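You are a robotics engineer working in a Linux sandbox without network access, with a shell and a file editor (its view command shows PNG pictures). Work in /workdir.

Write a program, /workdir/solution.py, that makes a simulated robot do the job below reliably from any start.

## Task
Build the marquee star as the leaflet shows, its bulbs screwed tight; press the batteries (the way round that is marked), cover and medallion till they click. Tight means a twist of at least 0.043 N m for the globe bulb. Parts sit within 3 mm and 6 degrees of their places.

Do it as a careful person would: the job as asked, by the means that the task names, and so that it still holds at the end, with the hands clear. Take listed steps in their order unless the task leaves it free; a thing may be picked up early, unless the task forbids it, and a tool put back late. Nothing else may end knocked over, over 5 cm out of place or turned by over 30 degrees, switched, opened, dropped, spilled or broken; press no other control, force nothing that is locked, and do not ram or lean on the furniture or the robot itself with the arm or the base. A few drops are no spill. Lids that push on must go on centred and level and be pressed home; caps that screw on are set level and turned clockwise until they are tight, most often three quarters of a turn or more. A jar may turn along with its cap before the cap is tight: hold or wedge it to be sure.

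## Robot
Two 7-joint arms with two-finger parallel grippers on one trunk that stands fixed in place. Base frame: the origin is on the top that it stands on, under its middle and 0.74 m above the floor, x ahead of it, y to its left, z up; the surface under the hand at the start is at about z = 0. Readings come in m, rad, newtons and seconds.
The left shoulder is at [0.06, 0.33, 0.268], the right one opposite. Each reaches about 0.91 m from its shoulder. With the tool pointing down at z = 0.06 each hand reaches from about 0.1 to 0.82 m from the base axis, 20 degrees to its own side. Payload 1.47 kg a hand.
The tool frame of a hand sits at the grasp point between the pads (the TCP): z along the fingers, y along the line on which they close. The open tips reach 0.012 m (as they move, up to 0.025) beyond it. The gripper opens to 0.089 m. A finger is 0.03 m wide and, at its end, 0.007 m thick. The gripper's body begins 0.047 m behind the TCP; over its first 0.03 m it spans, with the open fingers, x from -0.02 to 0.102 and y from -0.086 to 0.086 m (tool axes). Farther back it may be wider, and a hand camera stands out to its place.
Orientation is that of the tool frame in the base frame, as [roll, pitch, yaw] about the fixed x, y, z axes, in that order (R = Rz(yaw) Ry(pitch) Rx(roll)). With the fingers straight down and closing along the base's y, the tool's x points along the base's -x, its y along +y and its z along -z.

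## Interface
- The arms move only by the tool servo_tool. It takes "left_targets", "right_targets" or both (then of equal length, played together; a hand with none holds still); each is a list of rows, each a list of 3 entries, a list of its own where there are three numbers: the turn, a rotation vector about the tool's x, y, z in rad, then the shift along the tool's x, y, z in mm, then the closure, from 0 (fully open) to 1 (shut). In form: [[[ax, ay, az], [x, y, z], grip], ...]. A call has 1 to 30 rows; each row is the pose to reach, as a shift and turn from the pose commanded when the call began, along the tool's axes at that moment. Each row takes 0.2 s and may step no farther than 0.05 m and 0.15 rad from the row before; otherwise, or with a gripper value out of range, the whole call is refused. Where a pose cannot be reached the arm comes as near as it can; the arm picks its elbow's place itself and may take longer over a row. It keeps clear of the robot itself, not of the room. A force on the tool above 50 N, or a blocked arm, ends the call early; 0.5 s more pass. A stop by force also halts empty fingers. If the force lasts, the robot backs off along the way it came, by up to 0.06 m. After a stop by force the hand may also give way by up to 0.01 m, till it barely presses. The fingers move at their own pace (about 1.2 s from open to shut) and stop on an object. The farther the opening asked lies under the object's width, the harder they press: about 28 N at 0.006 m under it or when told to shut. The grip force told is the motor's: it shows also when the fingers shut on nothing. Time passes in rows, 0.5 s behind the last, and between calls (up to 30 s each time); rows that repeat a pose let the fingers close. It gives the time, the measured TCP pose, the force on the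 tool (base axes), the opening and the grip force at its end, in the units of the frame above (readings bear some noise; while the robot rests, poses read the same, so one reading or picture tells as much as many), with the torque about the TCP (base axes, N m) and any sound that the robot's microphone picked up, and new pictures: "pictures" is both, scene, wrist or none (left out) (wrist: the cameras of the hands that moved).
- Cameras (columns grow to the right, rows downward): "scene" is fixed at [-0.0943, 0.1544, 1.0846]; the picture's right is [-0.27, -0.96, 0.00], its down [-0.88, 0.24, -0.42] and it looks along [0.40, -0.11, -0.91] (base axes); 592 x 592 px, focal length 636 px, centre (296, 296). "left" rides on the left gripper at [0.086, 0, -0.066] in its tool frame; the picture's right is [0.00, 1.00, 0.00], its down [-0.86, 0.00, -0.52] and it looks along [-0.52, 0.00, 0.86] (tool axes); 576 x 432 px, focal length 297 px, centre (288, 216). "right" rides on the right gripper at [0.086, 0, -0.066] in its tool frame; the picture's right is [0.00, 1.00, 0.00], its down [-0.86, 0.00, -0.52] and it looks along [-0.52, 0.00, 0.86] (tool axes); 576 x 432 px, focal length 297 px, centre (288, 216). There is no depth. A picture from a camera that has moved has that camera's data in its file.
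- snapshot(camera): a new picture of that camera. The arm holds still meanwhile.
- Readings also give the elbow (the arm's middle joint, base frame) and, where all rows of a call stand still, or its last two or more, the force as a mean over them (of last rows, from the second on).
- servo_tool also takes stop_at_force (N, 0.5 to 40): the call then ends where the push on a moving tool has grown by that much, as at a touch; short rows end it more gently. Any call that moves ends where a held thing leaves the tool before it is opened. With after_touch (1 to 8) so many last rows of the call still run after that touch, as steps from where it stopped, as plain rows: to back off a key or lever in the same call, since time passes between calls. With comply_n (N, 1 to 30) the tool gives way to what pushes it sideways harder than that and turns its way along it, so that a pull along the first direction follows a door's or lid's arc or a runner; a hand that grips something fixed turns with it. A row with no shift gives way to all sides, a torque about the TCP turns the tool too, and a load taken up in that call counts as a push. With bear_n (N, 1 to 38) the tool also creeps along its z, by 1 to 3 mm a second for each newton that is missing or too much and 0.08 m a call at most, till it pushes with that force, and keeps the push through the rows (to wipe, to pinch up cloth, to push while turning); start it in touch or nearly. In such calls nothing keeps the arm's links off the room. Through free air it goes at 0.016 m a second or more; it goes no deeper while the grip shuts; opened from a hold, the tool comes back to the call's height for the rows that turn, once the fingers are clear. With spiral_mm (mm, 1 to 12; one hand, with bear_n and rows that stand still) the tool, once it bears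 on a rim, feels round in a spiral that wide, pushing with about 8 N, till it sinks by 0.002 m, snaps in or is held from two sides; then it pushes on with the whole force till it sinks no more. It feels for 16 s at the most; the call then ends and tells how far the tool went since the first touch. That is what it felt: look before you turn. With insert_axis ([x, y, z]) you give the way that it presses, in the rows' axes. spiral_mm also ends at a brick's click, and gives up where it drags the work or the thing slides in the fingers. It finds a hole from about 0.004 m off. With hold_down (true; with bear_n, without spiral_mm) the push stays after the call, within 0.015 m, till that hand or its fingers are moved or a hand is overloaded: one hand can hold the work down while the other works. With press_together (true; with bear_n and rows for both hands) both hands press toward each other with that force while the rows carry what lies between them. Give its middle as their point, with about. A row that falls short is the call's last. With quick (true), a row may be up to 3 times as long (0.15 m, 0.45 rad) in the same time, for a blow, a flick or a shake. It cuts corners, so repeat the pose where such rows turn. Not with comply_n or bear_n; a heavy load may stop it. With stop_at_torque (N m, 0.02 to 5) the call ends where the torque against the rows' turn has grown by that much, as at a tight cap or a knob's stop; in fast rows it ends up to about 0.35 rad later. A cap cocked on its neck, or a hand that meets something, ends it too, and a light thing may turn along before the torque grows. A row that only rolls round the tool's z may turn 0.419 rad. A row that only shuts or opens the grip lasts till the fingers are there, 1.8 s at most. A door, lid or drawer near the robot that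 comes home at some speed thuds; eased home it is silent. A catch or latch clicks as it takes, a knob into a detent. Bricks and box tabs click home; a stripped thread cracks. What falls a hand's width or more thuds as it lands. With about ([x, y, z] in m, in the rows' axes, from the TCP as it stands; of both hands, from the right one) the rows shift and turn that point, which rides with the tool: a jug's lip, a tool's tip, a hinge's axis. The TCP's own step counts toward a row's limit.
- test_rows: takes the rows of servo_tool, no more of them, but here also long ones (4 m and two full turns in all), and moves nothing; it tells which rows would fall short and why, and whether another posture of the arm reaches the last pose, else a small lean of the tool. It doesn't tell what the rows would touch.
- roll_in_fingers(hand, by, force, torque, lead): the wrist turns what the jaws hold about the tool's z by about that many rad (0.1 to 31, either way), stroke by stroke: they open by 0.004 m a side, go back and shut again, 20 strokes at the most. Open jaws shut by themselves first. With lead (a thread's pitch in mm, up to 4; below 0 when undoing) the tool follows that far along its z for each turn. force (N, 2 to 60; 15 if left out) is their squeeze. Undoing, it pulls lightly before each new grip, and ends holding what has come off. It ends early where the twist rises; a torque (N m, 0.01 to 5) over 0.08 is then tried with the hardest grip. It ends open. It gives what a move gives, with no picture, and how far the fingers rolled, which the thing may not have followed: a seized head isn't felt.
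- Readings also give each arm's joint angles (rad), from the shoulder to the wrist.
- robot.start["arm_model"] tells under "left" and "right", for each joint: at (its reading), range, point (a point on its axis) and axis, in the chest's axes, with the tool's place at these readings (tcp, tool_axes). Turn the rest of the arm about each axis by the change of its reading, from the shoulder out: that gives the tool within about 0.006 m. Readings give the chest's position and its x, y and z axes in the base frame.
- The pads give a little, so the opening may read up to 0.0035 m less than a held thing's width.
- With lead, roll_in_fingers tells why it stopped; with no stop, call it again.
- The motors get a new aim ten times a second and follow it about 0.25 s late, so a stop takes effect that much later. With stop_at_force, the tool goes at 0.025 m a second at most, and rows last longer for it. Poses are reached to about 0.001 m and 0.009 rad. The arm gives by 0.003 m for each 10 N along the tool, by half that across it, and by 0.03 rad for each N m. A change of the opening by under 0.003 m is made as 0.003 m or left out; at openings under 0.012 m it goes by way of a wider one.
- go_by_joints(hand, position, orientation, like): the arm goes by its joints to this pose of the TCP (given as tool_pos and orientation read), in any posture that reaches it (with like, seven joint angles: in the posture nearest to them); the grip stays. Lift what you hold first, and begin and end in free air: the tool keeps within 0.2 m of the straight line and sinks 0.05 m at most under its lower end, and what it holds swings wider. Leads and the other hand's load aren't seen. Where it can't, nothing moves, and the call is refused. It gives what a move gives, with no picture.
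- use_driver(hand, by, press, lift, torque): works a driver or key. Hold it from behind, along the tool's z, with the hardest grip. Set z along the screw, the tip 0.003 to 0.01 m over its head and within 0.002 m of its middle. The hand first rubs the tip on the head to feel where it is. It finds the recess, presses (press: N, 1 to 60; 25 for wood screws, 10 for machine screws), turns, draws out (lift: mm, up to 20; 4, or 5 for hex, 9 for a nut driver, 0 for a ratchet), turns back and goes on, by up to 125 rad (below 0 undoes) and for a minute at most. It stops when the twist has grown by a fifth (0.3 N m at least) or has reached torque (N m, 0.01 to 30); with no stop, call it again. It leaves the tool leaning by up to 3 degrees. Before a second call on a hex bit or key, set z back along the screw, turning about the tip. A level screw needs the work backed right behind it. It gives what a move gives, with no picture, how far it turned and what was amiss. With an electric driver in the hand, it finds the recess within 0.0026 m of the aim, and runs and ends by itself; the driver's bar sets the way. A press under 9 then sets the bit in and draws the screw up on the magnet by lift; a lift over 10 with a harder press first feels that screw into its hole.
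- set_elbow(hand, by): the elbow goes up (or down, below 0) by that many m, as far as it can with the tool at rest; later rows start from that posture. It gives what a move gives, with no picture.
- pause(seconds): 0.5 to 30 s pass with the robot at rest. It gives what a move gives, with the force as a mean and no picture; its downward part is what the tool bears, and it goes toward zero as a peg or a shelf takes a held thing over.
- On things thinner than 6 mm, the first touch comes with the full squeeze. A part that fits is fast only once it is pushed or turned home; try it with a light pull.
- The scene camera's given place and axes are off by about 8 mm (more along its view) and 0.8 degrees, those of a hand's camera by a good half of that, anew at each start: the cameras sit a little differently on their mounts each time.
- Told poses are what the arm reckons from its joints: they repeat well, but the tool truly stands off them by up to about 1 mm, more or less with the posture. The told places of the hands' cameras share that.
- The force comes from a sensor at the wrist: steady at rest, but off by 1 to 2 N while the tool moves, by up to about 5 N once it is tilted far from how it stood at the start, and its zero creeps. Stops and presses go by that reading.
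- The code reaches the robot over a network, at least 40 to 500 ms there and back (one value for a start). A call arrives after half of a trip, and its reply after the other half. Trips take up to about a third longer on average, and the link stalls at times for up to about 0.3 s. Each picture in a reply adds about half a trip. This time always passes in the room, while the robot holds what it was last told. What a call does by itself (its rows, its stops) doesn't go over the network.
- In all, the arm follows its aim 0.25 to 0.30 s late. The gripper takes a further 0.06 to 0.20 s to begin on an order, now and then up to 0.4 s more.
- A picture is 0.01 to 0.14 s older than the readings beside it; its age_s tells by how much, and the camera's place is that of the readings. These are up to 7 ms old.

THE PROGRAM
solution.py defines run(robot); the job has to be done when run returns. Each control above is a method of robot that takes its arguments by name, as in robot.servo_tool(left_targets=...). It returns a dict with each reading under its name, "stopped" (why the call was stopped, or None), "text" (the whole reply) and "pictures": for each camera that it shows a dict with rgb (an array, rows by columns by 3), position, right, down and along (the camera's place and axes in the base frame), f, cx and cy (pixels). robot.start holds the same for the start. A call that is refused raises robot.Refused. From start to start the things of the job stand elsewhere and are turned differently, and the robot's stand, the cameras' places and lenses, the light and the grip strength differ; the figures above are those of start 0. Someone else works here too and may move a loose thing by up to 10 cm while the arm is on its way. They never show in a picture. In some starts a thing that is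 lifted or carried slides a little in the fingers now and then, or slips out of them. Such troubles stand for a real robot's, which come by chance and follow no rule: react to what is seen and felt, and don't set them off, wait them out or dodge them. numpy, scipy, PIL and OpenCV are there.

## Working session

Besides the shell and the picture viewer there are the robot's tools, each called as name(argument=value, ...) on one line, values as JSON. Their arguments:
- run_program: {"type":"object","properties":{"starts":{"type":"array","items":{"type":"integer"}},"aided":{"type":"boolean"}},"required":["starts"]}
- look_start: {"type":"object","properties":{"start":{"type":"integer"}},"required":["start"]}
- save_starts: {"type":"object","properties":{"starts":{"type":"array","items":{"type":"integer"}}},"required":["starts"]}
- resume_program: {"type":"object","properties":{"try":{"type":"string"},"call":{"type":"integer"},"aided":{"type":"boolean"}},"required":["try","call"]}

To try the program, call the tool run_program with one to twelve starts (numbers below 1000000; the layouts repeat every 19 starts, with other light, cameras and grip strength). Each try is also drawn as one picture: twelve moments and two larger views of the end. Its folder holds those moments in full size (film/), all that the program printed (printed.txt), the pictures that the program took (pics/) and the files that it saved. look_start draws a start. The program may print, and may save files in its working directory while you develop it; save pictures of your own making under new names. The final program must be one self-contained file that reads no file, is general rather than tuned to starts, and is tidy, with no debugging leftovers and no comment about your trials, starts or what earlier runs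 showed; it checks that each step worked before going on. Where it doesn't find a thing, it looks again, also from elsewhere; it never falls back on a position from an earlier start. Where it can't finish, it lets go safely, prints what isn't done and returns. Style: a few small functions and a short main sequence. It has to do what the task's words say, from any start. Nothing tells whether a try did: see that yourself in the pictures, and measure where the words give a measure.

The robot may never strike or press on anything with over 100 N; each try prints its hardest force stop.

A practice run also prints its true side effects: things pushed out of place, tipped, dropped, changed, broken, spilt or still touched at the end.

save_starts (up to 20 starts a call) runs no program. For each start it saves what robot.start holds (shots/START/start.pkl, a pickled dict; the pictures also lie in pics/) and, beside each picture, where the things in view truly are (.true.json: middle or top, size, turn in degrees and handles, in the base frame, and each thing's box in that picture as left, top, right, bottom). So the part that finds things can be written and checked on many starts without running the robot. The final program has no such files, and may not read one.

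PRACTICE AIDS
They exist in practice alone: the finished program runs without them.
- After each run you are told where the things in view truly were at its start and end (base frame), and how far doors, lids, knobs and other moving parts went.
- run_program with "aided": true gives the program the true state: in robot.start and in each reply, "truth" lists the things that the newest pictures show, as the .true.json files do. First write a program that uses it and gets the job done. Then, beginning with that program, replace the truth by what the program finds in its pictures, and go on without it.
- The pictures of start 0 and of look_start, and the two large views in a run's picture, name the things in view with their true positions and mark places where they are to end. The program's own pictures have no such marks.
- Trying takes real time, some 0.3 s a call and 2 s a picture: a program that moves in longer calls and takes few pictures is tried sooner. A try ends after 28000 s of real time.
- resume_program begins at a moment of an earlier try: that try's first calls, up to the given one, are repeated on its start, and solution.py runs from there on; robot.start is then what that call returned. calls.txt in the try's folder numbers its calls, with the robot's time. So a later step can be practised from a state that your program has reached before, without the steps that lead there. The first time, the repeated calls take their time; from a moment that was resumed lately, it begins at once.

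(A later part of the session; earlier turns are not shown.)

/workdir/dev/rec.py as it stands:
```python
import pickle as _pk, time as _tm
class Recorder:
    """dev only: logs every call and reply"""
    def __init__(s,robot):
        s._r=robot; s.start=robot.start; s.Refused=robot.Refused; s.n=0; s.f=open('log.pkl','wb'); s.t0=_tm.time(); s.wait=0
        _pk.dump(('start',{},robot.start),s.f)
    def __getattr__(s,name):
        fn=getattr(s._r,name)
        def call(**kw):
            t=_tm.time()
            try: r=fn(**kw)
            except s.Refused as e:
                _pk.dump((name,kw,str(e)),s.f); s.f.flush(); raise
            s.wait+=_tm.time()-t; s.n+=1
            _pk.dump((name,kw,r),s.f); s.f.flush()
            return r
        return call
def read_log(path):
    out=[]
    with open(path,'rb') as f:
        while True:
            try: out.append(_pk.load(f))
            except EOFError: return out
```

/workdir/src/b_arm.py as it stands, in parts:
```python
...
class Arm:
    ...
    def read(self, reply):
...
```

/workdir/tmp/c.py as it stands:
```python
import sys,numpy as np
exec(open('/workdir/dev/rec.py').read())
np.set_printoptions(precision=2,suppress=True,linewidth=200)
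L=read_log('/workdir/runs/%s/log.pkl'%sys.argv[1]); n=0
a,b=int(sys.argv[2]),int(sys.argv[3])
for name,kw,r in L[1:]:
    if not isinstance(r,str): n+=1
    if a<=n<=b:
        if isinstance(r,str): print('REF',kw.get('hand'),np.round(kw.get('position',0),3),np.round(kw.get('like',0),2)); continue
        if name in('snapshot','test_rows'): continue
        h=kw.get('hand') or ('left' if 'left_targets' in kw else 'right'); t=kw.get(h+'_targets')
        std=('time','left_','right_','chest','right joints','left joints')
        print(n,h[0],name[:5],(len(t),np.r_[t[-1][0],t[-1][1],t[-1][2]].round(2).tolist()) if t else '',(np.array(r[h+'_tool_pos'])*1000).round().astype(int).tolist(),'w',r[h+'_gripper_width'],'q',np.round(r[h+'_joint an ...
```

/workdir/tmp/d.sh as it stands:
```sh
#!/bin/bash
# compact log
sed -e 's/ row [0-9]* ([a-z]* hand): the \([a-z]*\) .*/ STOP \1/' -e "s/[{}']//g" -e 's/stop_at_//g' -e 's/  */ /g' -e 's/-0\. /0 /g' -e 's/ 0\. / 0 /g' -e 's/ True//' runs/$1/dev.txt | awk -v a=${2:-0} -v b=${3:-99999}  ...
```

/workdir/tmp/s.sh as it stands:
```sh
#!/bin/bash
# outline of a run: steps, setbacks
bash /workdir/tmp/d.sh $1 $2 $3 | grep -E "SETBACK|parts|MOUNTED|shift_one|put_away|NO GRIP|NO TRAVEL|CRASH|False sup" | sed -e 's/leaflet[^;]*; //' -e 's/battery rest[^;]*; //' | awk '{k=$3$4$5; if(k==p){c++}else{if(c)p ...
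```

run_program(starts=[35,36,37,38,39,41,42,43,49,50,51,53], aided=true)

```text
start 35: the program ran to its end; ended at 1558 s after 823 calls; force stops 0; side effects: none; picture: runs/019_start35/film.png
truly, at the start (base frame, m): star shell middle [0.319, 0.248, 0.021], turned 175.0 degrees; star face middle [0.216, 0.591, 0.01], turned -142.0 degrees; battery middle [0.218, -0.034, 0.011], turned -101.0 degrees; battery middle [0.263, -0.043, 0.011], turned 79.0 degrees; battery cover middle [0.11, 0.035, 0.008], turned -12.0 degrees; globe bulb middle [0.459, 0.02, 0.022], turned -33.0 degrees; globe bulb middle [0.135, -0.222, 0.016], turned 179.0 degrees; globe bulb middle [0.424, -0.215, 0.016], turned 18.0 degrees; globe bulb middle [0.131, -0.097, 0.016], turned -113.0 degrees; globe bulb middle [0.625, 0.005, 0.016], turned -4.0 degrees; medallion middle [0.296, -0.175, 0.013], turned 148.0 degrees; bulb holder middle [0.368, -0.028, 0.01], turned -96.0 degrees; battery rest middle [0.241, -0.039, 0.004], turned -101.0 degrees; leaflet middle [0.616, 0.332, 0.133], turned -99.0 degrees
truly, at the end (base frame, m): star shell middle [0.319, 0.253, 0.021], turned 168.0 degrees; star face middle [0.331, 0.273, 0.038], turned -48.0 degrees; globe bulb middle [0.293, 0.332, 0.051], turned -38.0 degrees; globe bulb middle [0.376, 0.313, 0.051], turned -128.0 degrees; globe bulb middle [0.384, 0.229, 0.051], turned 123.0 degrees; globe bulb middle [0.307, 0.195, 0.051], turned -25.0 degrees; globe bulb middle [0.25, 0.259, 0.051], turned 12.0 degrees; medallion middle [0.323, 0.265, 0.044], turned -134.0 degrees; leaflet middle [0.616, 0.332, 0.133], turned -99.0 degrees; bulb holder middle [0.368, -0.027, 0.01], turned -96.0 degrees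; battery rest middle [0.241, -0.039, 0.004], turned -101.0 degrees
Not done: nothing

start 36: the program ran to its end; ended at 1098 s after 749 calls; force stops 0; side effects: none; picture: runs/019_start36/film.png
truly, at the start (base frame, m): star shell middle [0.373, 0.17, 0.021], turned -90.0 degrees; star face middle [0.356, 0.475, 0.01], turned 1.0 degrees; battery middle [0.209, -0.018, 0.011], turned -106.0 degrees; battery middle [0.254, -0.031, 0.011], turned 74.0 degrees; battery cover middle [0.262, -0.145, 0.008], turned -14.0 degrees; globe bulb middle [0.194, 0.128, 0.016], turned -113.0 degrees; globe bulb middle [0.097, -0.056, 0.016], turned 149.0 degrees; globe bulb middle [0.358, -0.241, 0.016], turned -6.0 degrees; globe bulb middle [0.081, -0.179, 0.016], turned -135.0 degrees; globe bulb middle [0.545, -0.08, 0.016], turned 14.0 degrees; medallion middle [0.348, -0.335, 0.013], turned 118.0 degrees; leaflet middle [0.622, 0.174, 0.133], turned -91.0 degrees; bulb holder middle [0.382, -0.105, 0.01], turned -90.0 degrees; battery rest middle [0.232, -0.025, 0.004], turned -106.0 degrees
truly, at the end (base frame, m): star shell middle [0.371, 0.173, 0.021], turned -96.0 degrees; star face middle [0.348, 0.182, 0.038], turned 48.0 degrees; globe bulb middle [0.304, 0.222, 0.051], turned -15.0 degrees; globe bulb middle [0.373, 0.104, 0.051], turned 154.0 degrees; globe bulb middle [0.429, 0.166, 0.051], turned -136.0 degrees; globe bulb middle [0.295, 0.138, 0.051], turned 7.0 degrees; globe bulb middle [0.387, 0.24, 0.051], turned -104.0 degrees; medallion middle [0.357, 0.174, 0.044], turned -140.0 degrees; leaflet middle [0.622, 0.174, 0.133], turned -91.0 degrees; battery rest middle [0.232, -0.025, 0.004], turned -107.0 degrees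; bulb holder middle [0.381, -0.105, 0.01], turned -89.0 degrees
Not done: nothing

start 37: the program ran to its end; ended at 1749 s after 739 calls; force stops 0; side effects: none; picture: runs/019_start37/film.png
truly, at the start (base frame, m): star shell middle [0.371, 0.125, 0.021], turned -91.0 degrees; star face middle [0.328, 0.472, 0.01], turned -69.0 degrees; battery middle [0.145, -0.098, 0.011], turned -94.0 degrees; battery middle [0.191, -0.101, 0.011], turned 86.0 degrees; battery cover middle [0.198, -0.337, 0.008], turned -21.0 degrees; globe bulb middle [0.472, -0.242, 0.016], turned -126.0 degrees; globe bulb middle [0.168, 0.118, 0.016], turned -106.0 degrees; globe bulb middle [0.25, -0.214, 0.016], turned 52.0 degrees; globe bulb middle [0.476, -0.048, 0.016], turned 53.0 degrees; globe bulb middle [0.075, -0.147, 0.016], turned 10.0 degrees; medallion middle [0.376, -0.296, 0.013], turned 104.0 degrees; leaflet middle [0.631, 0.087, 0.133], turned -87.0 degrees; bulb holder middle [0.382, -0.155, 0.01], turned -90.0 degrees; battery rest middle [0.168, -0.1, 0.004], turned -94.0 degrees
truly, at the end (base frame, m): star shell middle [0.372, 0.122, 0.021], turned -94.0 degrees; star face middle [0.349, 0.116, 0.038], turned 122.0 degrees; globe bulb middle [0.377, 0.053, 0.051], turned 78.0 degrees; globe bulb middle [0.303, 0.169, 0.051], turned 108.0 degrees; globe bulb middle [0.431, 0.118, 0.051], turned -7.0 degrees; globe bulb middle [0.298, 0.084, 0.051], turned 12.0 degrees; globe bulb middle [0.032, -0.14, 0.016], turned 30.0 degrees; medallion middle [0.376, -0.296, 0.013], turned 104.0 degrees; battery rest middle [0.168, -0.1, 0.004], turned -94.0 degrees; bulb holder middle [0.381, -0.156, 0.01], turned -90.0 degrees
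Setback: the right arm can't get there
Setback: can't get the right arm out of the way
Setback: can't get the right arm out of the way
Not done: bulb, medallion

start 38: the program ran to its end; ended at 1732 s after 900 calls; force stops 0; side effects: none; picture: runs/019_start38/film.png
truly, at the start (base frame, m): star shell middle [0.345, 0.17, 0.021], turned -90.0 degrees; star face middle [0.335, 0.465, 0.01], turned -175.0 degrees; battery middle [0.171, -0.027, 0.011], turned -110.0 degrees; battery middle [0.215, -0.043, 0.011], turned 70.0 degrees; battery cover middle [0.249, -0.186, 0.008], turned 22.0 degrees; globe bulb middle [0.477, -0.29, 0.016], turned -126.0 degrees; globe bulb middle [0.29, -0.367, 0.016], turned -95.0 degrees; globe bulb middle [0.381, 0.025, 0.022], turned 111.0 degrees; globe bulb middle [0.175, -0.326, 0.016], turned -114.0 degrees; medallion middle [0.597, -0.133, 0.013], turned 59.0 degrees; bulb holder middle [0.382, -0.105, 0.01], turned -90.0 degrees; leaflet middle [0.632, 0.203, 0.133], turned -83.0 degrees; battery rest middle [0.193, -0.035, 0.004], turned -110.0 degrees
truly, at the end (base frame, m): star shell middle [0.345, 0.169, 0.021], turned -94.0 degrees; star face middle [0.322, 0.164, 0.038], turned 122.0 degrees; globe bulb middle [0.349, 0.1, 0.051], turned 136.0 degrees; globe bulb middle [0.271, 0.132, 0.051], turned -22.0 degrees; globe bulb middle [0.404, 0.164, 0.051], turned -54.0 degrees; globe bulb middle [0.36, 0.236, 0.051], turned -14.0 degrees; globe bulb middle [0.278, 0.217, 0.051], turned -137.0 degrees; medallion middle [0.332, 0.17, 0.044], turned -18.0 degrees; battery rest middle [0.193, -0.035, 0.004], turned -110.0 degrees; leaflet middle [0.632, 0.203, 0.133], turned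 -83.0 degrees; bulb holder middle [0.382, -0.105, 0.01], turned -90.0 degrees
Not done: nothing

start 39: the program ran to its end; ended at 1130 s after 752 calls; force stops 0; side effects: none; picture: runs/019_start39/film.png
truly, at the start (base frame, m): star shell middle [0.296, -0.151, 0.021], turned -91.0 degrees; star face middle [0.213, 0.129, 0.01], turned -98.0 degrees; battery middle [0.218, -0.355, 0.011], turned -88.0 degrees; battery middle [0.264, -0.353, 0.011], turned 92.0 degrees; battery cover middle [0.207, -0.472, 0.008], turned -132.0 degrees; globe bulb middle [0.498, -0.33, 0.016], turned -107.0 degrees; globe bulb middle [0.214, -0.641, 0.016], turned -72.0 degrees; globe bulb middle [0.522, -0.465, 0.016], turned 122.0 degrees; globe bulb middle [0.412, -0.372, 0.036], turned -90.0 degrees; globe bulb middle [0.516, -0.41, 0.016], turned -157.0 degrees; medallion middle [0.324, -0.552, 0.013], turned 28.0 degrees; leaflet middle [0.555, -0.022, 0.133], turned -87.0 degrees
truly, at the end (base frame, m): star shell middle [0.3, -0.15, 0.021], turned -99.0 degrees; star face middle [0.294, -0.138, 0.038], turned -27.0 degrees; battery middle [0.273, -0.146, 0.013], turned -100.0 degrees; battery middle [0.302, -0.151, 0.013], turned -99.0 degrees; globe bulb middle [0.359, -0.159, 0.051], turned -96.0 degrees; globe bulb middle [0.224, -0.182, 0.051], turned 69.0 degrees; globe bulb middle [0.299, -0.219, 0.051], turned 24.0 degrees; globe bulb middle [0.32, -0.084, 0.051], turned -50.0 degrees; globe bulb middle [0.236, -0.098, 0.051], turned 1.0 degrees; medallion middle [0.288, -0.148, 0.044], turned 128.0 degrees; battery rest middle [0.243, -0.354, 0.004], turned -89.0 degrees; leaflet middle [0.555, -0.022, 0.133], turned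 -87.0 degrees; bulb holder middle [0.382, -0.405, 0.01], turned -90.0 degrees
Not done: nothing

start 41: the program ran to its end; ended at 431 s after 273 calls; force stops 0; side effects: none; picture: runs/019_start41/film.png
truly, at the start (base frame, m): star shell middle [0.521, 0.087, 0.021], turned -77.0 degrees; star face middle [0.826, -0.015, 0.01], turned 0.0 degrees; battery middle [0.271, 0.076, 0.011], turned 177.0 degrees; battery middle [0.268, 0.03, 0.011], turned -3.0 degrees; battery cover middle [0.148, 0.173, 0.008], turned -80.0 degrees; globe bulb middle [0.031, 0.118, 0.016], turned -120.0 degrees; globe bulb middle [0.324, 0.187, 0.016], turned -87.0 degrees; globe bulb middle [0.192, 0.001, 0.022], turned 94.0 degrees; globe bulb middle [0.441, -0.111, 0.016], turned 178.0 degrees; globe bulb middle [0.279, -0.214, 0.016], turned -74.0 degrees; medallion middle [0.188, -0.239, 0.013], turned 67.0 degrees; leaflet middle [0.581, -0.303, 0.133], turned -176.0 degrees; bulb holder middle [0.182, -0.074, 0.01], turned 176.0 degrees; battery rest middle [0.27, 0.053, 0.004], turned 177.0 degrees
truly, at the end (base frame, m): star shell middle [0.522, 0.088, 0.021], turned -77.0 degrees; star face middle [0.879, 0.0, 0.01], turned 2.0 degrees; battery cover middle [0.509, 0.086, 0.017], turned -77.0 degrees; globe bulb middle [0.031, 0.118, 0.016], turned -120.0 degrees; globe bulb middle [0.324, 0.187, 0.016], turned -87.0 degrees; globe bulb middle [0.192, 0.001, 0.022], turned 94.0 degrees; globe bulb middle [0.441, -0.111, 0.016], turned 178.0 degrees; globe bulb middle [0.279, -0.214, 0.016], turned -74.0 degrees; medallion middle [0.188, -0.239, 0.013], turned 67.0 degrees; leaflet middle [0.581, -0.303, 0.133], turned -176.0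 degrees
Setback: no hand can take the face
Setback: no hand can take the face
Setback: no hand can take the face
Not done: face, bulb, bulb, bulb, bulb, bulb, medallion

start 42: the program ran to its end; ended at 1975 s after 1199 calls; force stops 0; side effects: none; picture: runs/019_start42/film.png
truly, at the start (base frame, m): star shell middle [0.197, 0.135, 0.021], turned 177.0 degrees; star face middle [0.314, 0.448, 0.01], turned -72.0 degrees; battery middle [0.146, -0.045, 0.011], turned -100.0 degrees; battery middle [0.191, -0.053, 0.011], turned 80.0 degrees; battery cover middle [0.144, -0.162, 0.008], turned -57.0 degrees; globe bulb middle [0.375, 0.048, 0.016], turned 115.0 degrees; globe bulb middle [0.495, -0.269, 0.016], turned -87.0 degrees; globe bulb middle [0.245, -0.076, 0.016], turned 140.0 degrees; globe bulb middle [0.406, -0.338, 0.016], turned 146.0 degrees; medallion middle [0.019, -0.184, 0.013], turned 90.0 degrees; leaflet middle [0.589, 0.049, 0.133], turned -94.0 degrees; bulb holder middle [0.332, -0.155, 0.01], turned -90.0 degrees; battery rest middle [0.168, -0.049, 0.004], turned -100.0 degrees
truly, at the end (base frame, m): star shell middle [0.196, 0.141, 0.021], turned 172.0 degrees; star face middle [0.196, 0.142, 0.038], turned 172.0 degrees; globe bulb middle [0.248, 0.206, 0.051], turned -125.0 degrees; globe bulb middle [0.164, 0.217, 0.051], turned 88.0 degrees; globe bulb middle [0.263, 0.122, 0.051], turned 37.0 degrees; globe bulb middle [0.188, 0.082, 0.051], turned -1.0 degrees; globe bulb middle [0.127, 0.141, 0.051], turned 52.0 degrees; medallion middle [0.197, 0.154, 0.044], turned 5.0 degrees; battery rest middle [0.167, -0.049, 0.004], turned -101.0 degrees; bulb holder middle [0.333, -0.154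, 0.01], turned -90.0 degrees; leaflet middle [0.589, 0.049, 0.133], turned -94.0 degrees
Setback: the right arm can't get there
Setback: row 1 steps farther than a row can; nothing moved
Setback: the left arm can't get there
Not done: nothing

start 43: the program ran to its end; ended at 1131 s after 757 calls; force stops 0; side effects: none; picture: runs/019_start43/film.png
truly, at the start (base frame, m): star shell middle [0.307, 0.228, 0.021], turned -105.0 degrees; star face middle [0.26, 0.598, 0.01], turned -114.0 degrees; battery middle [0.176, -0.024, 0.011], turned -57.0 degrees; battery middle [0.214, 0.001, 0.011], turned 123.0 degrees; battery cover middle [0.058, 0.195, 0.008], turned -103.0 degrees; globe bulb middle [0.337, -0.308, 0.016], turned 17.0 degrees; globe bulb middle [0.431, -0.124, 0.016], turned -134.0 degrees; globe bulb middle [0.456, -0.205, 0.016], turned 63.0 degrees; globe bulb middle [0.192, -0.236, 0.016], turned -85.0 degrees; globe bulb middle [0.108, -0.124, 0.016], turned -158.0 degrees; medallion middle [0.087, -0.009, 0.013], turned -12.0 degrees; leaflet middle [0.582, 0.245, 0.133], turned -87.0 degrees; bulb holder middle [0.332, -0.055, 0.01], turned -90.0 degrees; battery rest middle [0.195, -0.011, 0.004], turned -57.0 degrees
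truly, at the end (base frame, m): star shell middle [0.311, 0.228, 0.021], turned -110.0 degrees; star face middle [0.299, 0.22, 0.038], turned 178.0 degrees; globe bulb middle [0.258, 0.292, 0.051], turned -140.0 degrees; globe bulb middle [0.366, 0.208, 0.051], turned -70.0 degrees; globe bulb middle [0.296, 0.16, 0.051], turned 9.0 degrees; globe bulb middle [0.23, 0.212, 0.051], turned 110.0 degrees; globe bulb middle [0.343, 0.289, 0.051], turned -169.0 degrees; medallion middle [0.299, 0.232, 0.044], turned -65.0 degrees; leaflet middle [0.582, 0.245, 0.133], turned -87.0 degrees; battery rest middle [0.196, -0.011, 0.004], turned -56.0 degrees; bulb holder middle [0.333, -0.056, 0.01], turned -90.0 degrees
Not done: nothing

start 49: the program ran to its end; ended at 1710 s after 1014 calls; force stops 0; side effects: none; picture: runs/019_start49/film.png
truly, at the start (base frame, m): star shell middle [0.314, 0.229, 0.021], turned -86.0 degrees; star face middle [0.216, 0.535, 0.01], turned 96.0 degrees; battery middle [0.116, 0.022, 0.011], turned -108.0 degrees; battery middle [0.16, 0.008, 0.011], turned 72.0 degrees; battery cover middle [0.052, -0.123, 0.008], turned 60.0 degrees; globe bulb middle [0.119, 0.111, 0.016], turned 1.0 degrees; globe bulb middle [0.44, 0.012, 0.016], turned -87.0 degrees; globe bulb middle [0.225, -0.125, 0.016], turned -85.0 degrees; globe bulb middle [0.33, -0.257, 0.016], turned 178.0 degrees; globe bulb middle [0.144, -0.209, 0.016], turned 26.0 degrees; medallion middle [0.23, -0.175, 0.013], turned -1.0 degrees; bulb holder middle [0.332, -0.055, 0.01], turned -90.0 degrees; leaflet middle [0.591, 0.252, 0.133], turned -93.0 degrees; battery rest middle [0.138, 0.015, 0.004], turned -108.0 degrees
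truly, at the end (base frame, m): star shell middle [0.315, 0.233, 0.021], turned -90.0 degrees; star face middle [0.306, 0.245, 0.038], turned -18.0 degrees; globe bulb middle [0.244, 0.276, 0.051], turned -45.0 degrees; globe bulb middle [0.374, 0.233, 0.051], turned 109.0 degrees; globe bulb middle [0.244, 0.191, 0.051], turned 30.0 degrees; globe bulb middle [0.324, 0.165, 0.051], turned -17.0 degrees; globe bulb middle [0.325, 0.302, 0.051], turned -8.0 degrees; medallion middle [0.303, 0.233, 0.044], turned 17.0 degrees; leaflet middle [0.591, 0.252, 0.133], turned -93.0 degrees; battery rest middle [0.137, 0.015, 0.004], turned -107.0 degrees; bulb holder middle [0.332, -0.056, 0.01], turned -90.0 degrees
Setback: the right arm can't get there
Not done: nothing

start 50: the program ran to its end; ended at 1310 s after 769 calls; force stops 0; side effects: none; picture: runs/019_start50/film.png
truly, at the start (base frame, m): star shell middle [0.345, 0.151, 0.021], turned -88.0 degrees; star face middle [0.298, 0.502, 0.01], turned 84.0 degrees; battery middle [0.098, 0.036, 0.011], turned -74.0 degrees; battery middle [0.142, 0.048, 0.011], turned 106.0 degrees; battery cover middle [0.457, -0.294, 0.008], turned -81.0 degrees; globe bulb middle [0.115, 0.204, 0.016], turned -157.0 degrees; globe bulb middle [0.225, -0.328, 0.016], turned 147.0 degrees; globe bulb middle [0.225, -0.224, 0.016], turned -20.0 degrees; globe bulb middle [0.234, -0.16, 0.016], turned -110.0 degrees; globe bulb middle [0.132, -0.137, 0.016], turned -95.0 degrees; medallion middle [0.101, -0.204, 0.013], turned 5.0 degrees; leaflet middle [0.598, 0.142, 0.133], turned -92.0 degrees; bulb holder middle [0.382, -0.105, 0.01], turned -90.0 degrees; battery rest middle [0.12,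 0.042, 0.004], turned -74.0 degrees
truly, at the end (base frame, m): star shell middle [0.345, 0.152, 0.021], turned -92.0 degrees; star face middle [0.337, 0.163, 0.038], turned -20.0 degrees; globe bulb middle [0.352, 0.083, 0.051], turned -27.0 degrees; globe bulb middle [0.356, 0.22, 0.051], turned 1.0 degrees; globe bulb middle [0.404, 0.15, 0.051], turned 167.0 degrees; globe bulb middle [0.273, 0.111, 0.051], turned 153.0 degrees; globe bulb middle [0.275, 0.196, 0.051], turned 41.0 degrees; medallion middle [0.333, 0.152, 0.044], turned -87.0 degrees; leaflet middle [0.598, 0.142, 0.133], turned -92.0 degrees; battery rest middle [0.12, 0.042, 0.004], turned -74.0 degrees; bulb holder middle [0.382, -0.105, 0.01], turned -90.0 degrees
Not done: nothing

start 51: the program ran to its end; ended at 1497 s after 842 calls; force stops 0; side effects: none; picture: runs/019_start51/film.png
truly, at the start (base frame, m): star shell middle [0.288, 0.239, 0.021], turned -87.0 degrees; star face middle [0.118, 0.561, 0.01], turned -124.0 degrees; battery middle [0.169, 0.041, 0.011], turned -111.0 degrees; battery middle [0.212, 0.024, 0.011], turned 69.0 degrees; battery cover middle [0.512, -0.098, 0.008], turned 62.0 degrees; globe bulb middle [0.267, -0.183, 0.016], turned 63.0 degrees; globe bulb middle [0.082, 0.204, 0.016], turned 22.0 degrees; globe bulb middle [0.464, -0.234, 0.016], turned -126.0 degrees; globe bulb middle [0.2, -0.243, 0.016], turned 58.0 degrees; globe bulb middle [-0.018, -0.116, 0.016], turned -130.0 degrees; medallion middle [0.16, -0.064, 0.013], turned -124.0 degrees; leaflet middle [0.565, 0.247, 0.133], turned -79.0 degrees; bulb holder middle [0.332, -0.055, 0.01], turned -90.0 degrees; battery rest middle [0.19, 0.033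, 0.004], turned -111.0 degrees
truly, at the end (base frame, m): star shell middle [0.292, 0.233, 0.021], turned -92.0 degrees; star face middle [0.27, 0.226, 0.038], turned 124.0 degrees; globe bulb middle [0.22, 0.193, 0.051], turned 19.0 degrees; globe bulb middle [0.223, 0.278, 0.051], turned -148.0 degrees; globe bulb middle [0.351, 0.231, 0.051], turned 158.0 degrees; globe bulb middle [0.304, 0.301, 0.051], turned 122.0 degrees; globe bulb middle [0.299, 0.164, 0.051], turned 63.0 degrees; medallion middle [0.28, 0.233, 0.044], turned -88.0 degrees; battery rest middle [0.191, 0.032, 0.004], turned -111.0 degrees; leaflet middle [0.565, 0.247, 0.133], turned -79.0 degrees; bulb holder middle [0.332, -0.056, 0.01], turned -90.0 degrees
Not done: nothing

start 53: the program ran to its end; ended at 1968 s after 1033 calls; force stops 0; side effects: none; picture: runs/019_start53/film.png
truly, at the start (base frame, m): star shell middle [0.295, 0.22, 0.021], turned -90.0 degrees; star face middle [0.269, 0.524, 0.01], turned -151.0 degrees; battery middle [0.163, 0.033, 0.011], turned -107.0 degrees; battery middle [0.207, 0.02, 0.011], turned 73.0 degrees; battery cover middle [0.092, 0.199, 0.008], turned 30.0 degrees; globe bulb middle [0.273, -0.274, 0.016], turned -86.0 degrees; globe bulb middle [0.252, -0.091, 0.022], turned 175.0 degrees; globe bulb middle [0.243, 0.051, 0.017], turned 169.0 degrees; globe bulb middle [0.414, 0.005, 0.016], turned -124.0 degrees; globe bulb middle [0.418, -0.122, 0.022], turned -4.0 degrees; medallion middle [0.169, -0.227, 0.013], turned -92.0 degrees; bulb holder middle [0.326, -0.05, 0.01], turned -80.0 degrees; leaflet middle [0.576, 0.305, 0.133], turned -83.0 degrees; battery rest middle [0.185, 0.026, 0.004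], turned -107.0 degrees
truly, at the end (base frame, m): star shell middle [0.295, 0.221, 0.021], turned -95.0 degrees; star face middle [0.272, 0.216, 0.038], turned 121.0 degrees; globe bulb middle [0.299, 0.152, 0.051], turned -157.0 degrees; globe bulb middle [0.31, 0.288, 0.051], turned -122.0 degrees; globe bulb middle [0.221, 0.185, 0.051], turned -129.0 degrees; globe bulb middle [0.354, 0.216, 0.051], turned -106.0 degrees; globe bulb middle [0.228, 0.269, 0.051], turned 86.0 degrees; medallion middle [0.282, 0.222, 0.044], turned -179.0 degrees; battery rest middle [0.186, 0.026, 0.004], turned -107.0 degrees; leaflet middle [0.576, 0.305, 0.133], turned -83.0 degrees; bulb holder middle [0.326, -0.05, 0.01], turned -80.0 degrees
Not done: nothing
```

```bash
cd /workdir; cut -c1-60 tmp/d2.txt | awk '{printf "%s %s %s | ",$1,$2,$3}'; echo; grep FAIL tmp/d2.txt | cut -c1-500; bash tmp/s.sh 019_start37 | tail -32; echo; bash tmp/d.sh 019_start41 150 300 | head -24
```

```text
0 OK 74s | 1 OK 46s | 2 OK 50s | 6 OK 33s | 7 OK 46s | 8 OK 37s | 9 OK 44s | 10 OK 70s | 12 OK 30s | 17 OK 24s | 18 OK 71s | 15:1 OK 69s | 15:2 OK 87s | 11:1 OK 34s | 11:2 OK 91s | 13:1 OK 58s | 13:2 FAIL can't | 4:1 OK 35s | 4:2 OK 30s | 3:1 OK 75s | 3:2 OK 55s | 
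13:2 FAIL can't get a look at the bulb [('bulb', [-77.0, -74.0, 19.0, 180.0, 71.0, 38.0])] 46s 421 BAr0 >0 | BAr0 >0 | COr0 >0 | DT FAl14 >14 | BUr37 >35 BUr0 .7 | BUr63 >28 BUr0 .7 | BUl37 >32 BUl0 .6 | DT BUr54 >30 BUr0 .7 | DT DT NT DT DT NT DT DT NT DT DT NT 
 61 95 parts shell 358 124 0; face 316 466 0; holder 382 -157 0; battery 145 -100 11; battery 195 -103 11; 
 94 162 MOUNTED battery
   x2
165 281 MOUNTED cover
193 327 MOUNTED face
314 537 MOUNTED bulb
   x4
635 1104 NO TRAVEL right [ 55.9 -151.2 33.6 180. -37.2 -4.6] 1
   x6
644 1156 NO TRAVEL left [ 52. -154.2 30.4 180. -63. 10.3] 1
645 1165 NO TRAVEL right [ 54.9 -148.5 32.8 180. -45.8 -19.5] 7
   x22
690 1391 SETBACK in stand_bulb : the right arm cant get there
691 1402 == put_away
692 1403 NO TRAVEL right [353.9 -83.8 61.3 166.2 3. 23.4] 29
   x20
711 1538 SETBACK in stand_bulb : the right arm cant get there
712 1547 NO TRAVEL right [263.9 -26.9 46.9 172.2 -39.2 -8.8] 49
   x20
736 1736 SETBACK in travel : cant get the right arm out of the way

150 210 r force: 3 z 50.2 w 0.0 F 0.0 -0.5 0.4 Tz 0.01 q7 2.09 STOP force
151 213 r bear_n: 10 z 49.5 w 0.0 F -3.5 -2.4 9.6 Tz -0.01 q7 2.09 
152 216 r bear_n: 16 z 48.6 w 0.0 F -4.7 -4.2 17.3 Tz 0.01 q7 2.09 heard: snap
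152 216 MOUNTED cover
153 217 == fit_face
153 217 choose face [825.8 -26.4 0 ] (right, tilt 29) 0.2s
157 222 see face sup 1.00 [826.7 -26.2 0 0. 0 17.7] moved 0.9 err 1/-1/-0
157 222 choose face [826.7 -26.2 0 ] (right, tilt 29) 0.3s
162 228 see face sup 0.99 [879.5 -10.7 0 0. 0 20.2] moved 55.0 err 1/-1/0
163 230 NO GRIP w 39.9
164 230 see face sup 0.99 [879.3 -10.8 0 0. 0 20.2] moved 0.1 err 1/-1/0
164 230 choose face [879.3 -10.8 0 ] None 1.1s
164 230 == inspect
167 233 see face sup 0.99 [879.7 -10.7 0 0. 0 20.2] moved 0.4 err 1/-1/0
167 233 choose face [879.7 -10.7 0 ] None 1.0s
167 233 == shift_one
167 233 choose face [879.7 -10.7 0 ] None 1.0s
167 233 SETBACK in shift_one : no hand can take the face
167 233 == clear_hands
169 242 == survey
217 301 parts leaflet 578 -208 0; shell 506 84 0; face 879 -11 0; holder 182 -74 0; battery rest 268 53 0; medallion 188 -239 0; bulb 274 -207 19; bul
217 301 == fit_face
217 301 choose face [879. -10.5 0 ] None 0.9s
217 301 == inspect
```

```bash
cd /workdir && bash tmp/s.sh 019_start42 0 9999 110| grep -v MOUNTED | tail -42; echo; bash tmp/s.sh 019_start49 0 9999 110 | grep -v MOUNTED | tail -20
```

```text
 57 68 parts shell 198 149 0; face 303 444 0; holder 333 -154 0; battery 144 -42 11; battery 195 -53 11; cov
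 93 132 see battery False sup 0.39 [195.2 -52.7 11. 0 0. 82.8] moved 0.0 err 7/0/3
218 316 SETBACK in stand_bulb : the right arm cant get there
219 319 == put_away
219 319 SETBACK in stand_bulb : the right arm cant get there
278 398 parts shell 203 149 0; holder 333 -154 0; medallion 20 -183 0; bulb 172 -290 18; bulb 250 -84 20; bu
284 422 NO TRAVEL right [ 181.1 -296.9 30.7 180. -63. 142.6] 1
   x3
   x2
529 802 see holder False sup 0.00 [ 331.9 -154.6 0 0. 0 89.7] moved 0.0 err 1/-1/180
629 964 see holder False sup 0.00 [ 331.9 -154.9 0 0. 0 89.7] moved 0.0 err 1/-1/180
671 1093 NO TRAVEL left [161. 210.1 83.3 179.8 0.1 86.8] 1
687 1162 == put_away
751 1242 parts shell 205 150 0; holder 332 -154 0; medallion 20 -183 0; bulb 386 171 19; bulb 302 -89 46
840 1406 SETBACK in stand_bulb : the left arm cant get there
841 1410 == put_away
841 1410 SETBACK in stand_bulb : the left arm cant get there
890 1474 parts shell 204 151 0; holder 332 -154 0; medallion 20 -183 0; bulb 348 227 19
895 1505 == shift_one
939 1583 see holder False sup 0.00 [ 332.3 -154.3 0 0. 0 90.1] moved 0.0 err 1/-1/-180
   x4
1104 1842 see shell False sup 0.40 [198.1 150.6 0 0. 0 -97.8] moved 0.0 err 1/-0/0

 61 67 parts shell 302 229 0; face 227 535 0; holder 333 -55 0; battery 114 23 11; battery 160 7 11; cover 5
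 89 157 see battery False sup 0.72 [ 116. 22.3 11. 0 0. -107.3] moved 0.0 err 0/0/1
   x2
   x3
573 920 NO TRAVEL right [ 122.9 -208.7 33.8 176.6 -54.7 -17.7] 1
577 942 NO TRAVEL left [ 98.4 117.4 30.1 180. -63. -20.1] 1
   x6
626 1116 SETBACK in stand_bulb : the right arm cant get there
627 1119 == put_away
627 1119 SETBACK in stand_bulb : the right arm cant get there
684 1192 parts shell 308 231 0; holder 333 -57 0; medallion 229 -176 0; bulb 491 -128 18; bulb 136 -215 23
695 1236 == shift_one
821 1435 NO TRAVEL right [ 125. -209.2 32.9 180. -54.4 -19.3] 1
829 1456 == shift_one
```

```bash
cd /workdir && bash tmp/d.sh 019_start37 630 695 | grep -v "NO TRAVEL" | cut -c1-140 | head -40; echo; bash tmp/d.sh 019_start42 200 225 | cut -c1-140; echo;  bash tmp/d.sh 019_start42 671 690 | cut -c1-140; echo;  bash tmp/d.sh 019_start42 825 845 | cut -c1-140
```

```text
631 1096 r bear_n: 3 z 79.6 w 39.6 F 0.5 -2.7 4.1 Tz 0.14 q7 0.17 
631 1096 MOUNTED bulb
633 1100 == fit_bulb
633 1100 == stand_bulb
633 1100 choose bulb [ 64.5 -151.9 18.6] (right, tilt 37) 1.0s
635 1104 choose bulb [ 64.5 -151.9 18.6] (right, tilt 46) 0.7s
636 1110 choose bulb [ 64.5 -151.9 18.6] (right, tilt 63) 0.9s
637 1118 choose bulb [ 64.5 -151.9 18.6] (right, tilt 29) 0.8s
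638 1125 choose bulb [ 64.5 -151.9 18.6] (right, tilt 37) 1.1s
639 1132 choose bulb [ 64.5 -151.9 18.6] (right, tilt 54) 1.4s
640 1141 choose bulb [ 64.5 -151.9 18.6] (left, tilt 63) 1.1s
644 1156 choose bulb [ 64.5 -151.9 18.6] (right, tilt 46) 1.5s
645 1165 choose bulb [ 64.5 -151.9 18.6] (right, tilt 63) 2.1s
646 1173 choose bulb [ 64.5 -151.9 18.6] (right, tilt 46) 1.4s
653 1197 see bulb sup 0.90 [ 65. -146.2 18.3 -180. 69.7 -173.4] moved 6.4 err 0/-1/158/3
653 1197 choose bulb [ 65. -146.2 18.3] (right, tilt 63) 0.6s
654 1200 REFUSED go_by_joints right load False room 30 30 self 27 13 q [ 2.9 0.1 0.2 2.9 2.4 -0.9 -0.1] -> [ 2.7 -0.4 0.2 2.8 2.6 -1.3 -0.1]
661 1215 see bulb sup 0.92 [ 65.8 -147.1 18.9 180. 66.2 -173. ] moved 2.3 err 1/-1/158/-1
661 1215 choose bulb [ 65.8 -147.1 18.9] (right, tilt 63) 0.9s
667 1224 see bulb sup 0.89 [ 65.7 -146.6 19.2 -180. 66.8 -172.8] moved 0.7 err 1/-1/158/-0
668 1227 gripped w 38.4
690 1391 SETBACK in stand_bulb : the right arm cant get there
690 1391 == clear_hands
691 1402 == put_away
691 1402 == stand_bulb

207 294 see bulb sup 0.91 [ 498.7 -260.8 19.5 180. 68.9 70.1] moved 1.7 err 1/-0/157/2
207 294 choose bulb [ 498.7 -260.8 19.5] (right, tilt 16) 6.9s
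210 303 see bulb sup 0.99 [ 498.5 -260.1 18.7 180. 68. 70.6] moved 1.2 err 0/-1/158/1
210 303 choose bulb [ 498.5 -260.1 18.7] (right, tilt 16) 3.2s
215 311 see bulb sup 0.97 [ 498.1 -259.8 18.6 -180. 69.7 70.3] moved 1.0 err 0/-1/157/3
216 313 gripped w 39.1
218 316 SETBACK in stand_bulb : the right arm cant get there
218 316 == clear_hands
219 319 == put_away
219 319 == stand_bulb
219 319 SETBACK in stand_bulb : the right arm cant get there
225 330 r force: 3.0 z 52.0 w 39.1 F 0.6 -0.3 0.8 Tz 0.02 q7 2.55 STOP force
225 330 lower: over seat 0.6 off [ 0.5 -0.4 0.6 0 0 -0.2] aim-pose [ 0 0.1 -0.4 -0.1 0.1 -0.3]

671 1093 SHORT left hand would fall short: row 5, 6 (row 5: joint 4, 7 at its end (1 is at the shoulder); short by 0.006 m and 0.0 rad; anot
671 1093 NO TRAVEL left [161. 210.1 83.3 179.8 0.1 86.8] 1
673 1096 REFUSED go_by_joints left load room 30 30 self 30 28 q [ 1. -1. 0 2.9 1.6 0.3 1.7] -> [ 1.7 -0.6 -0.5 2.7 2.8 -1. 1.4]
673 1096 REFUSED go_by_joints left load room 30 30 self 30 30 q [ 1. -1. 0 2.9 1.6 0.3 1.7] -> [ 1.7 -0.7 -0.5 2.6 2.8 -1.2 1.4]
674 1098 REFUSED go_by_joints left load room 30 30 self 30 30 q [ 1. -1. 0 2.9 1.5 0.3 1.7] -> [ 1.3 -0.8 -0.2 2.5 2.2 -0.6 1.5]
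675 1100 REFUSED go_by_joints left load room 30 30 self 30 30 q [ 1. -1. 0 2.9 1.5 0.3 1.7] -> [ 1.3 -0.8 -0.2 2.5 2.2 -0.6 1.5]
682 1140 REFUSED go_by_joints left load room 30 30 self 30 30 q [ 0.2 -1.2 0.4 2.8 1.1 0.6 2.9] -> [ 1.7 -0.6 -0.4 2.1 2.9 -1.6 1.4]
687 1162 REFUSED servo_tool row 1 steps farther than a row can; nothing moved
687 1162 == clear_hands
687 1162 == put_away
687 1162 == stand_bulb

832 1389 see bulb sup 1.00 [386.4 172.1 17.4 0 65.9 -95.1] moved 1.8 err 1/-1/-7/-1
832 1389 choose bulb [386.4 172.1 17.4] (left, tilt 63) 7.0s
837 1402 see bulb sup 0.96 [386.5 171.7 17. 0 63.9 -95.1] moved 1.2 err 1/-1/-7/1
838 1404 gripped w 39.4
840 1406 SETBACK in stand_bulb : the left arm cant get there
840 1406 == clear_hands
841 1410 == put_away
841 1410 == stand_bulb
841 1410 SETBACK in stand_bulb : the left arm cant get there
845 1420 l force: 3.0 z 51.5 w 39.4 F -0.4 0.1 0.9 Tz 0.01 q7 -0.26 STOP force
845 1420 lower: over seat 1.5 off [ 0.3 0.1 1.5 0.1 0.2 0 ] aim-pose [ 0.2 -0.1 -0.2 0.3 0 0 ]
```

```bash
cd /workdir && sed -n '/^668 /,$p' runs/019_start37/dev.txt | grep -v "NO TRAVEL" | sed -e 's/  */ /g' | cut -c1-220 | head -20; python tmp/c.py 019_start37 646 695 | cut -c1-230 | head -30
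```

```text
668 1227 gripped w 38.4
690 1391 SETBACK in stand_bulb : the right arm can't get there
690 1391 == clear_hands
691 1402 == put_away
691 1402 == stand_bulb
711 1538 SETBACK in stand_bulb : the right arm can't get there
734 1733 r {'stop_at_force': 3} z 30.5 w 38.4 F -0.3 -0.5 2.1 Tz 0.05 q7 2.58 row 15 (right hand): the force on the tool changed by as much as was asked;
736 1736 == survey
736 1736 SETBACK in travel : can't get the right arm out of the way
736 1736 == clear_hands
737 1749 == survey
737 1749 SETBACK in travel : can't get the right arm out of the way
737 1749 == clear_hands
737 1749 END real 3232 cpu 565
646 l go_by  [510, 112, 821] w 0.0528 q [0.57, -0.0, -0.12, 0.8, -0.0, 1.2, -1.17]
647 l go_by  [510, 112, 821] w 0.0528 q [0.57, -0.0, -0.12, 0.8, -0.0, 1.2, -1.17]
648 r go_by  [654, -81, 507] w 0.054 q [0.41, -0.04, -0.02, 1.82, 0.64, 0.31, -0.06]
649 r go_by  [444, -399, 142] w 0.054 q [0.27, -0.08, 0.07, 2.85, 1.28, -0.59, -0.27]
650 r go_by  [245, -115, 103] w 0.054 q [1.49, 0.03, 0.22, 2.88, 1.86, -0.74, -0.18]
651 r go_by  [34, -178, 103] w 0.054 q [2.85, 0.14, 0.25, 2.9, 2.44, -0.91, -0.06]
654 l go_by  [510, 112, 821] w 0.0528 q [0.57, -0.0, -0.12, 0.8, -0.0, 1.2, -1.17]
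REF right [ 0.03 -0.18  0.24] [ 2.75 -0.41  0.17  2.77  2.57 -1.35 -0.06]
655 r go_by  [-228, -47, 237] w 0.054 q [2.74, 0.02, 0.3, 2.6, 1.62, -1.02, -0.08]
656 r go_by  [-384, -71, 546] w 0.054 q [2.58, -0.1, 0.38, 2.31, 0.81, -1.11, -0.08]
657 r go_by  [-519, -124, 358] w 0.054 q [1.58, -0.1, 1.24, 2.15, 0.48, 0.11, 0.28]
658 r go_by  [-331, -175, 204] w 0.054 q [0.49, -0.13, 2.18, 1.99, 0.19, 1.35, 0.62]
659 r go_by  [10, -138, 100] w 0.054 q [0.44, -0.3, 2.02, 2.57, -0.32, 1.4, 2.71]
662 l go_by  [510, 112, 821] w 0.0528 q [0.57, -0.0, -0.12, 0.8, -0.0, 1.2, -1.17]
663 r go_by  [11, -140, 101] w 0.054 q [0.51, -0.31, 1.96, 2.58, -0.3, 1.39, 2.69]
665 r servo (2, [0.0, -0.0, 0.0, -15.32, 0.0, 25.0, 0.4]) [26, -142, 76] w 0.054 q [0.44, -0.41, 2.03, 2.63, -0.26, 1.27, 2.66]
666 r servo (11, [-0.0, -0.0, -0.0, -27.59, -0.0, 45.0, 0.4]) [54, -146, 30] w 0.054 q [0.3, -0.57, 2.17, 2.69, -0.17, 1.06, 2.61]
668 r servo (1, [-0.0, -0.0, 0.0, 0.0, 0.0, 0.0, 1.0]) [54, -146, 30] w 0.0384 q [0.3, -0.57, 2.17, 2.69, -0.17, 1.06, 2.61]
669 r servo (4, [-0.0, -0.0, -0.0, 10.69, 0.0, -5.44, 1.0]) [54, -146, 43] w 0.0384 q [0.34, -0.51, 2.12, 2.7, -0.22, 1.1, 2.63]
670 r servo (3, [-0.0, -0.0, -0.0, 32.22, 0.0, -64.56, 1.0]) [11, -140, 101] w 0.0384 q [0.52, -0.32, 1.95, 2.58, -0.3, 1.38, 2.68]
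671 l go_by  [510, 112, 821] w 0.0528 q [0.57, -0.0, -0.12, 0.8, -0.0, 1.2, -1.17]
672 l go_by  [510, 112, 821] w 0.0528 q [0.57, -0.0, -0.12, 0.8, -0.0, 1.2, -1.17]
673 l go_by  [510, 112, 821] w 0.0528 q [0.57, -0.0, -0.12, 0.8, -0.0, 1.2, -1.17]
674 l go_by  [510, 112, 821] w 0.0528 q [0.57, -0.0, -0.12, 0.8, -0.0, 1.2, -1.17]
675 l go_by  [510, 112, 821] w 0.0528 q [0.57, -0.0, -0.12, 0.8, -0.0, 1.2, -1.17]
676 l go_by  [510, 112, 821] w 0.0528 q [0.57, -0.0, -0.12, 0.8, -0.0, 1.2, -1.17]
677 l go_by  [510, 112, 821] w 0.0528 q [0.57, -0.0, -0.12, 0.8, -0.0, 1.2, -1.17]
678 l go_by  [510, 112, 821] w 0.0528 q [0.57, -0.0, -0.12, 0.8, -0.0, 1.2, -1.17]
679 l go_by  [510, 112, 821] w 0.0528 q [0.57, -0.0, -0.12, 0.8, -0.0, 1.2, -1.17]
680 l go_by  [510, 112, 821] w 0.0528 q [0.57, -0.0, -0.12, 0.8, -0.0, 1.2, -1.17]
```

```bash
cd /workdir && export OMP_NUM_THREADS=1 OPENBLAS_NUM_THREADS=1 && cat > tmp/q1.py <<'E'
import sys,glob,numpy as np
exec(open('/workdir/dev/rec.py').read())
# postures at grips and releases in real runs
for run in sorted(glob.glob('runs/019_*')+glob.glob('runs/016_*')):
    L=read_log(run+'/log.pkl'); out=[]; ref=0; minx=9; st=L[0][2]
    for name,kw,r in L[1:]:
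        if isinstance(r,str): ref+=1; continue
        if 'left_tool_pos' not in r or name in('snapshot','test_rows'): continue
        h=kw.get('hand') or ('left' if 'left_targets' in kw else 'right'); q=r[h+'_joint angles']; minx=min(minx,r[h+'_tool_pos'][0])
        if name=='servo_tool' and abs(r[h+'_gripper_width']-st[h+'_gripper_width'])>0.004 and r[h+'_tool_pos'][2]<0.09 and (q[5]<0.1 or abs(q[2])>1.3 or abs(q[4])>1.5): out.append('%s(%.1f %.1f %.1f)'%(h[0],q[2],q[4],q[5]))
        st=r
    print(run[5:],'ref',ref,'minx %.2f'%minx,*dict.fromkeys(out))
E
python tmp/q1.py | cut -c1-200
```

```text
016_start16 ref 6 minx 0.11 r(-0.2 -0.6 -0.7) l(-0.5 -1.0 0.0) r(0.1 0.5 0.1)
016_start17 ref 5 minx 0.09 l(-0.1 1.8 0.6) l(0.3 0.5 -0.1) l(0.3 -2.0 -0.6) l(0.3 0.3 -0.0) l(0.2 0.4 0.1)
016_start18 ref 4 minx 0.03 r(-0.4 -0.5 -1.2) r(0.3 -2.2 -0.6)
016_start19 ref 11 minx 0.05 l(-0.2 1.9 -0.5)
016_start20 ref 13 minx 0.07 r(-0.6 2.8 -0.5) r(0.5 -1.7 0.7)
016_start21 ref 14 minx 0.04 l(-0.4 1.8 0.6) l(0.1 0.0 -0.4) r(0.1 -1.8 -0.8) l(2.5 -0.2 -0.4)
016_start23 ref 18 minx 0.02 r(-0.3 0.3 -0.6) l(-0.8 2.6 -0.7) l(-0.5 2.9 -0.6) l(-0.7 2.7 -0.7) l(-0.4 2.9 -0.6) l(-0.7 2.8 -0.6) l(-0.3 3.0 -0.6) l(-0.6 2.8 -0.6) l(-0.2 3.0 -0.6) l(-0.2 3.1 -0.6) l
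016_start30 ref 10 minx 0.05 l(-0.2 -0.1 -0.6)
016_start31 ref 17 minx 0.09 l(-0.3 -2.6 0.1) l(0.1 -0.6 -0.7) l(0.1 0.3 0.1) r(0.0 -0.1 -0.5) l(0.1 1.6 0.2) l(0.0 -1.6 0.6) l(-0.1 -0.1 -0.2)
016_start32 ref 13 minx 0.00 r(0.2 -1.9 -0.6)
016_start33 ref 28 minx -0.30 r(0.3 0.5 -0.9) r(-0.2 -0.3 -0.2) r(0.3 -1.9 -0.5)
016_start34 ref 0 minx 0.06 l(-0.6 1.7 0.5)
019_start35 ref 1 minx 0.11
019_start36 ref 0 minx 0.09 l(-0.1 1.8 0.6)
019_start37 ref 2 minx -0.52 r(2.2 -0.2 1.1) r(2.2 -0.1 1.2)
019_start38 ref 4 minx 0.08
019_start39 ref 1 minx 0.07 r(0.5 -1.6 0.5)
019_start41 ref 0 minx 0.15
019_start42 ref 13 minx 0.02
019_start43 ref 1 minx 0.05 r(-0.3 1.6 0.6)
019_start49 ref 18 minx 0.05 l(0.4 1.9 0.3)
019_start50 ref 4 minx 0.09 l(-0.3 -2.6 0.1) l(-0.1 2.0 0.4) l(0.0 -1.6 0.7)
019_start51 ref 8 minx -0.07 l(-0.7 2.7 -0.7) l(-0.4 3.0 -0.6) l(-0.7 2.8 -0.6) l(-0.3 3.0 -0.6) l(-0.6 2.9 -0.6) l(-0.2 3.1 -0.6) l(-0.5 2.9 -0.6)
019_start53 ref 19 minx 0.08 l(-0.5 1.6 0.5) r(-0.2 2.3 -0.2)
```

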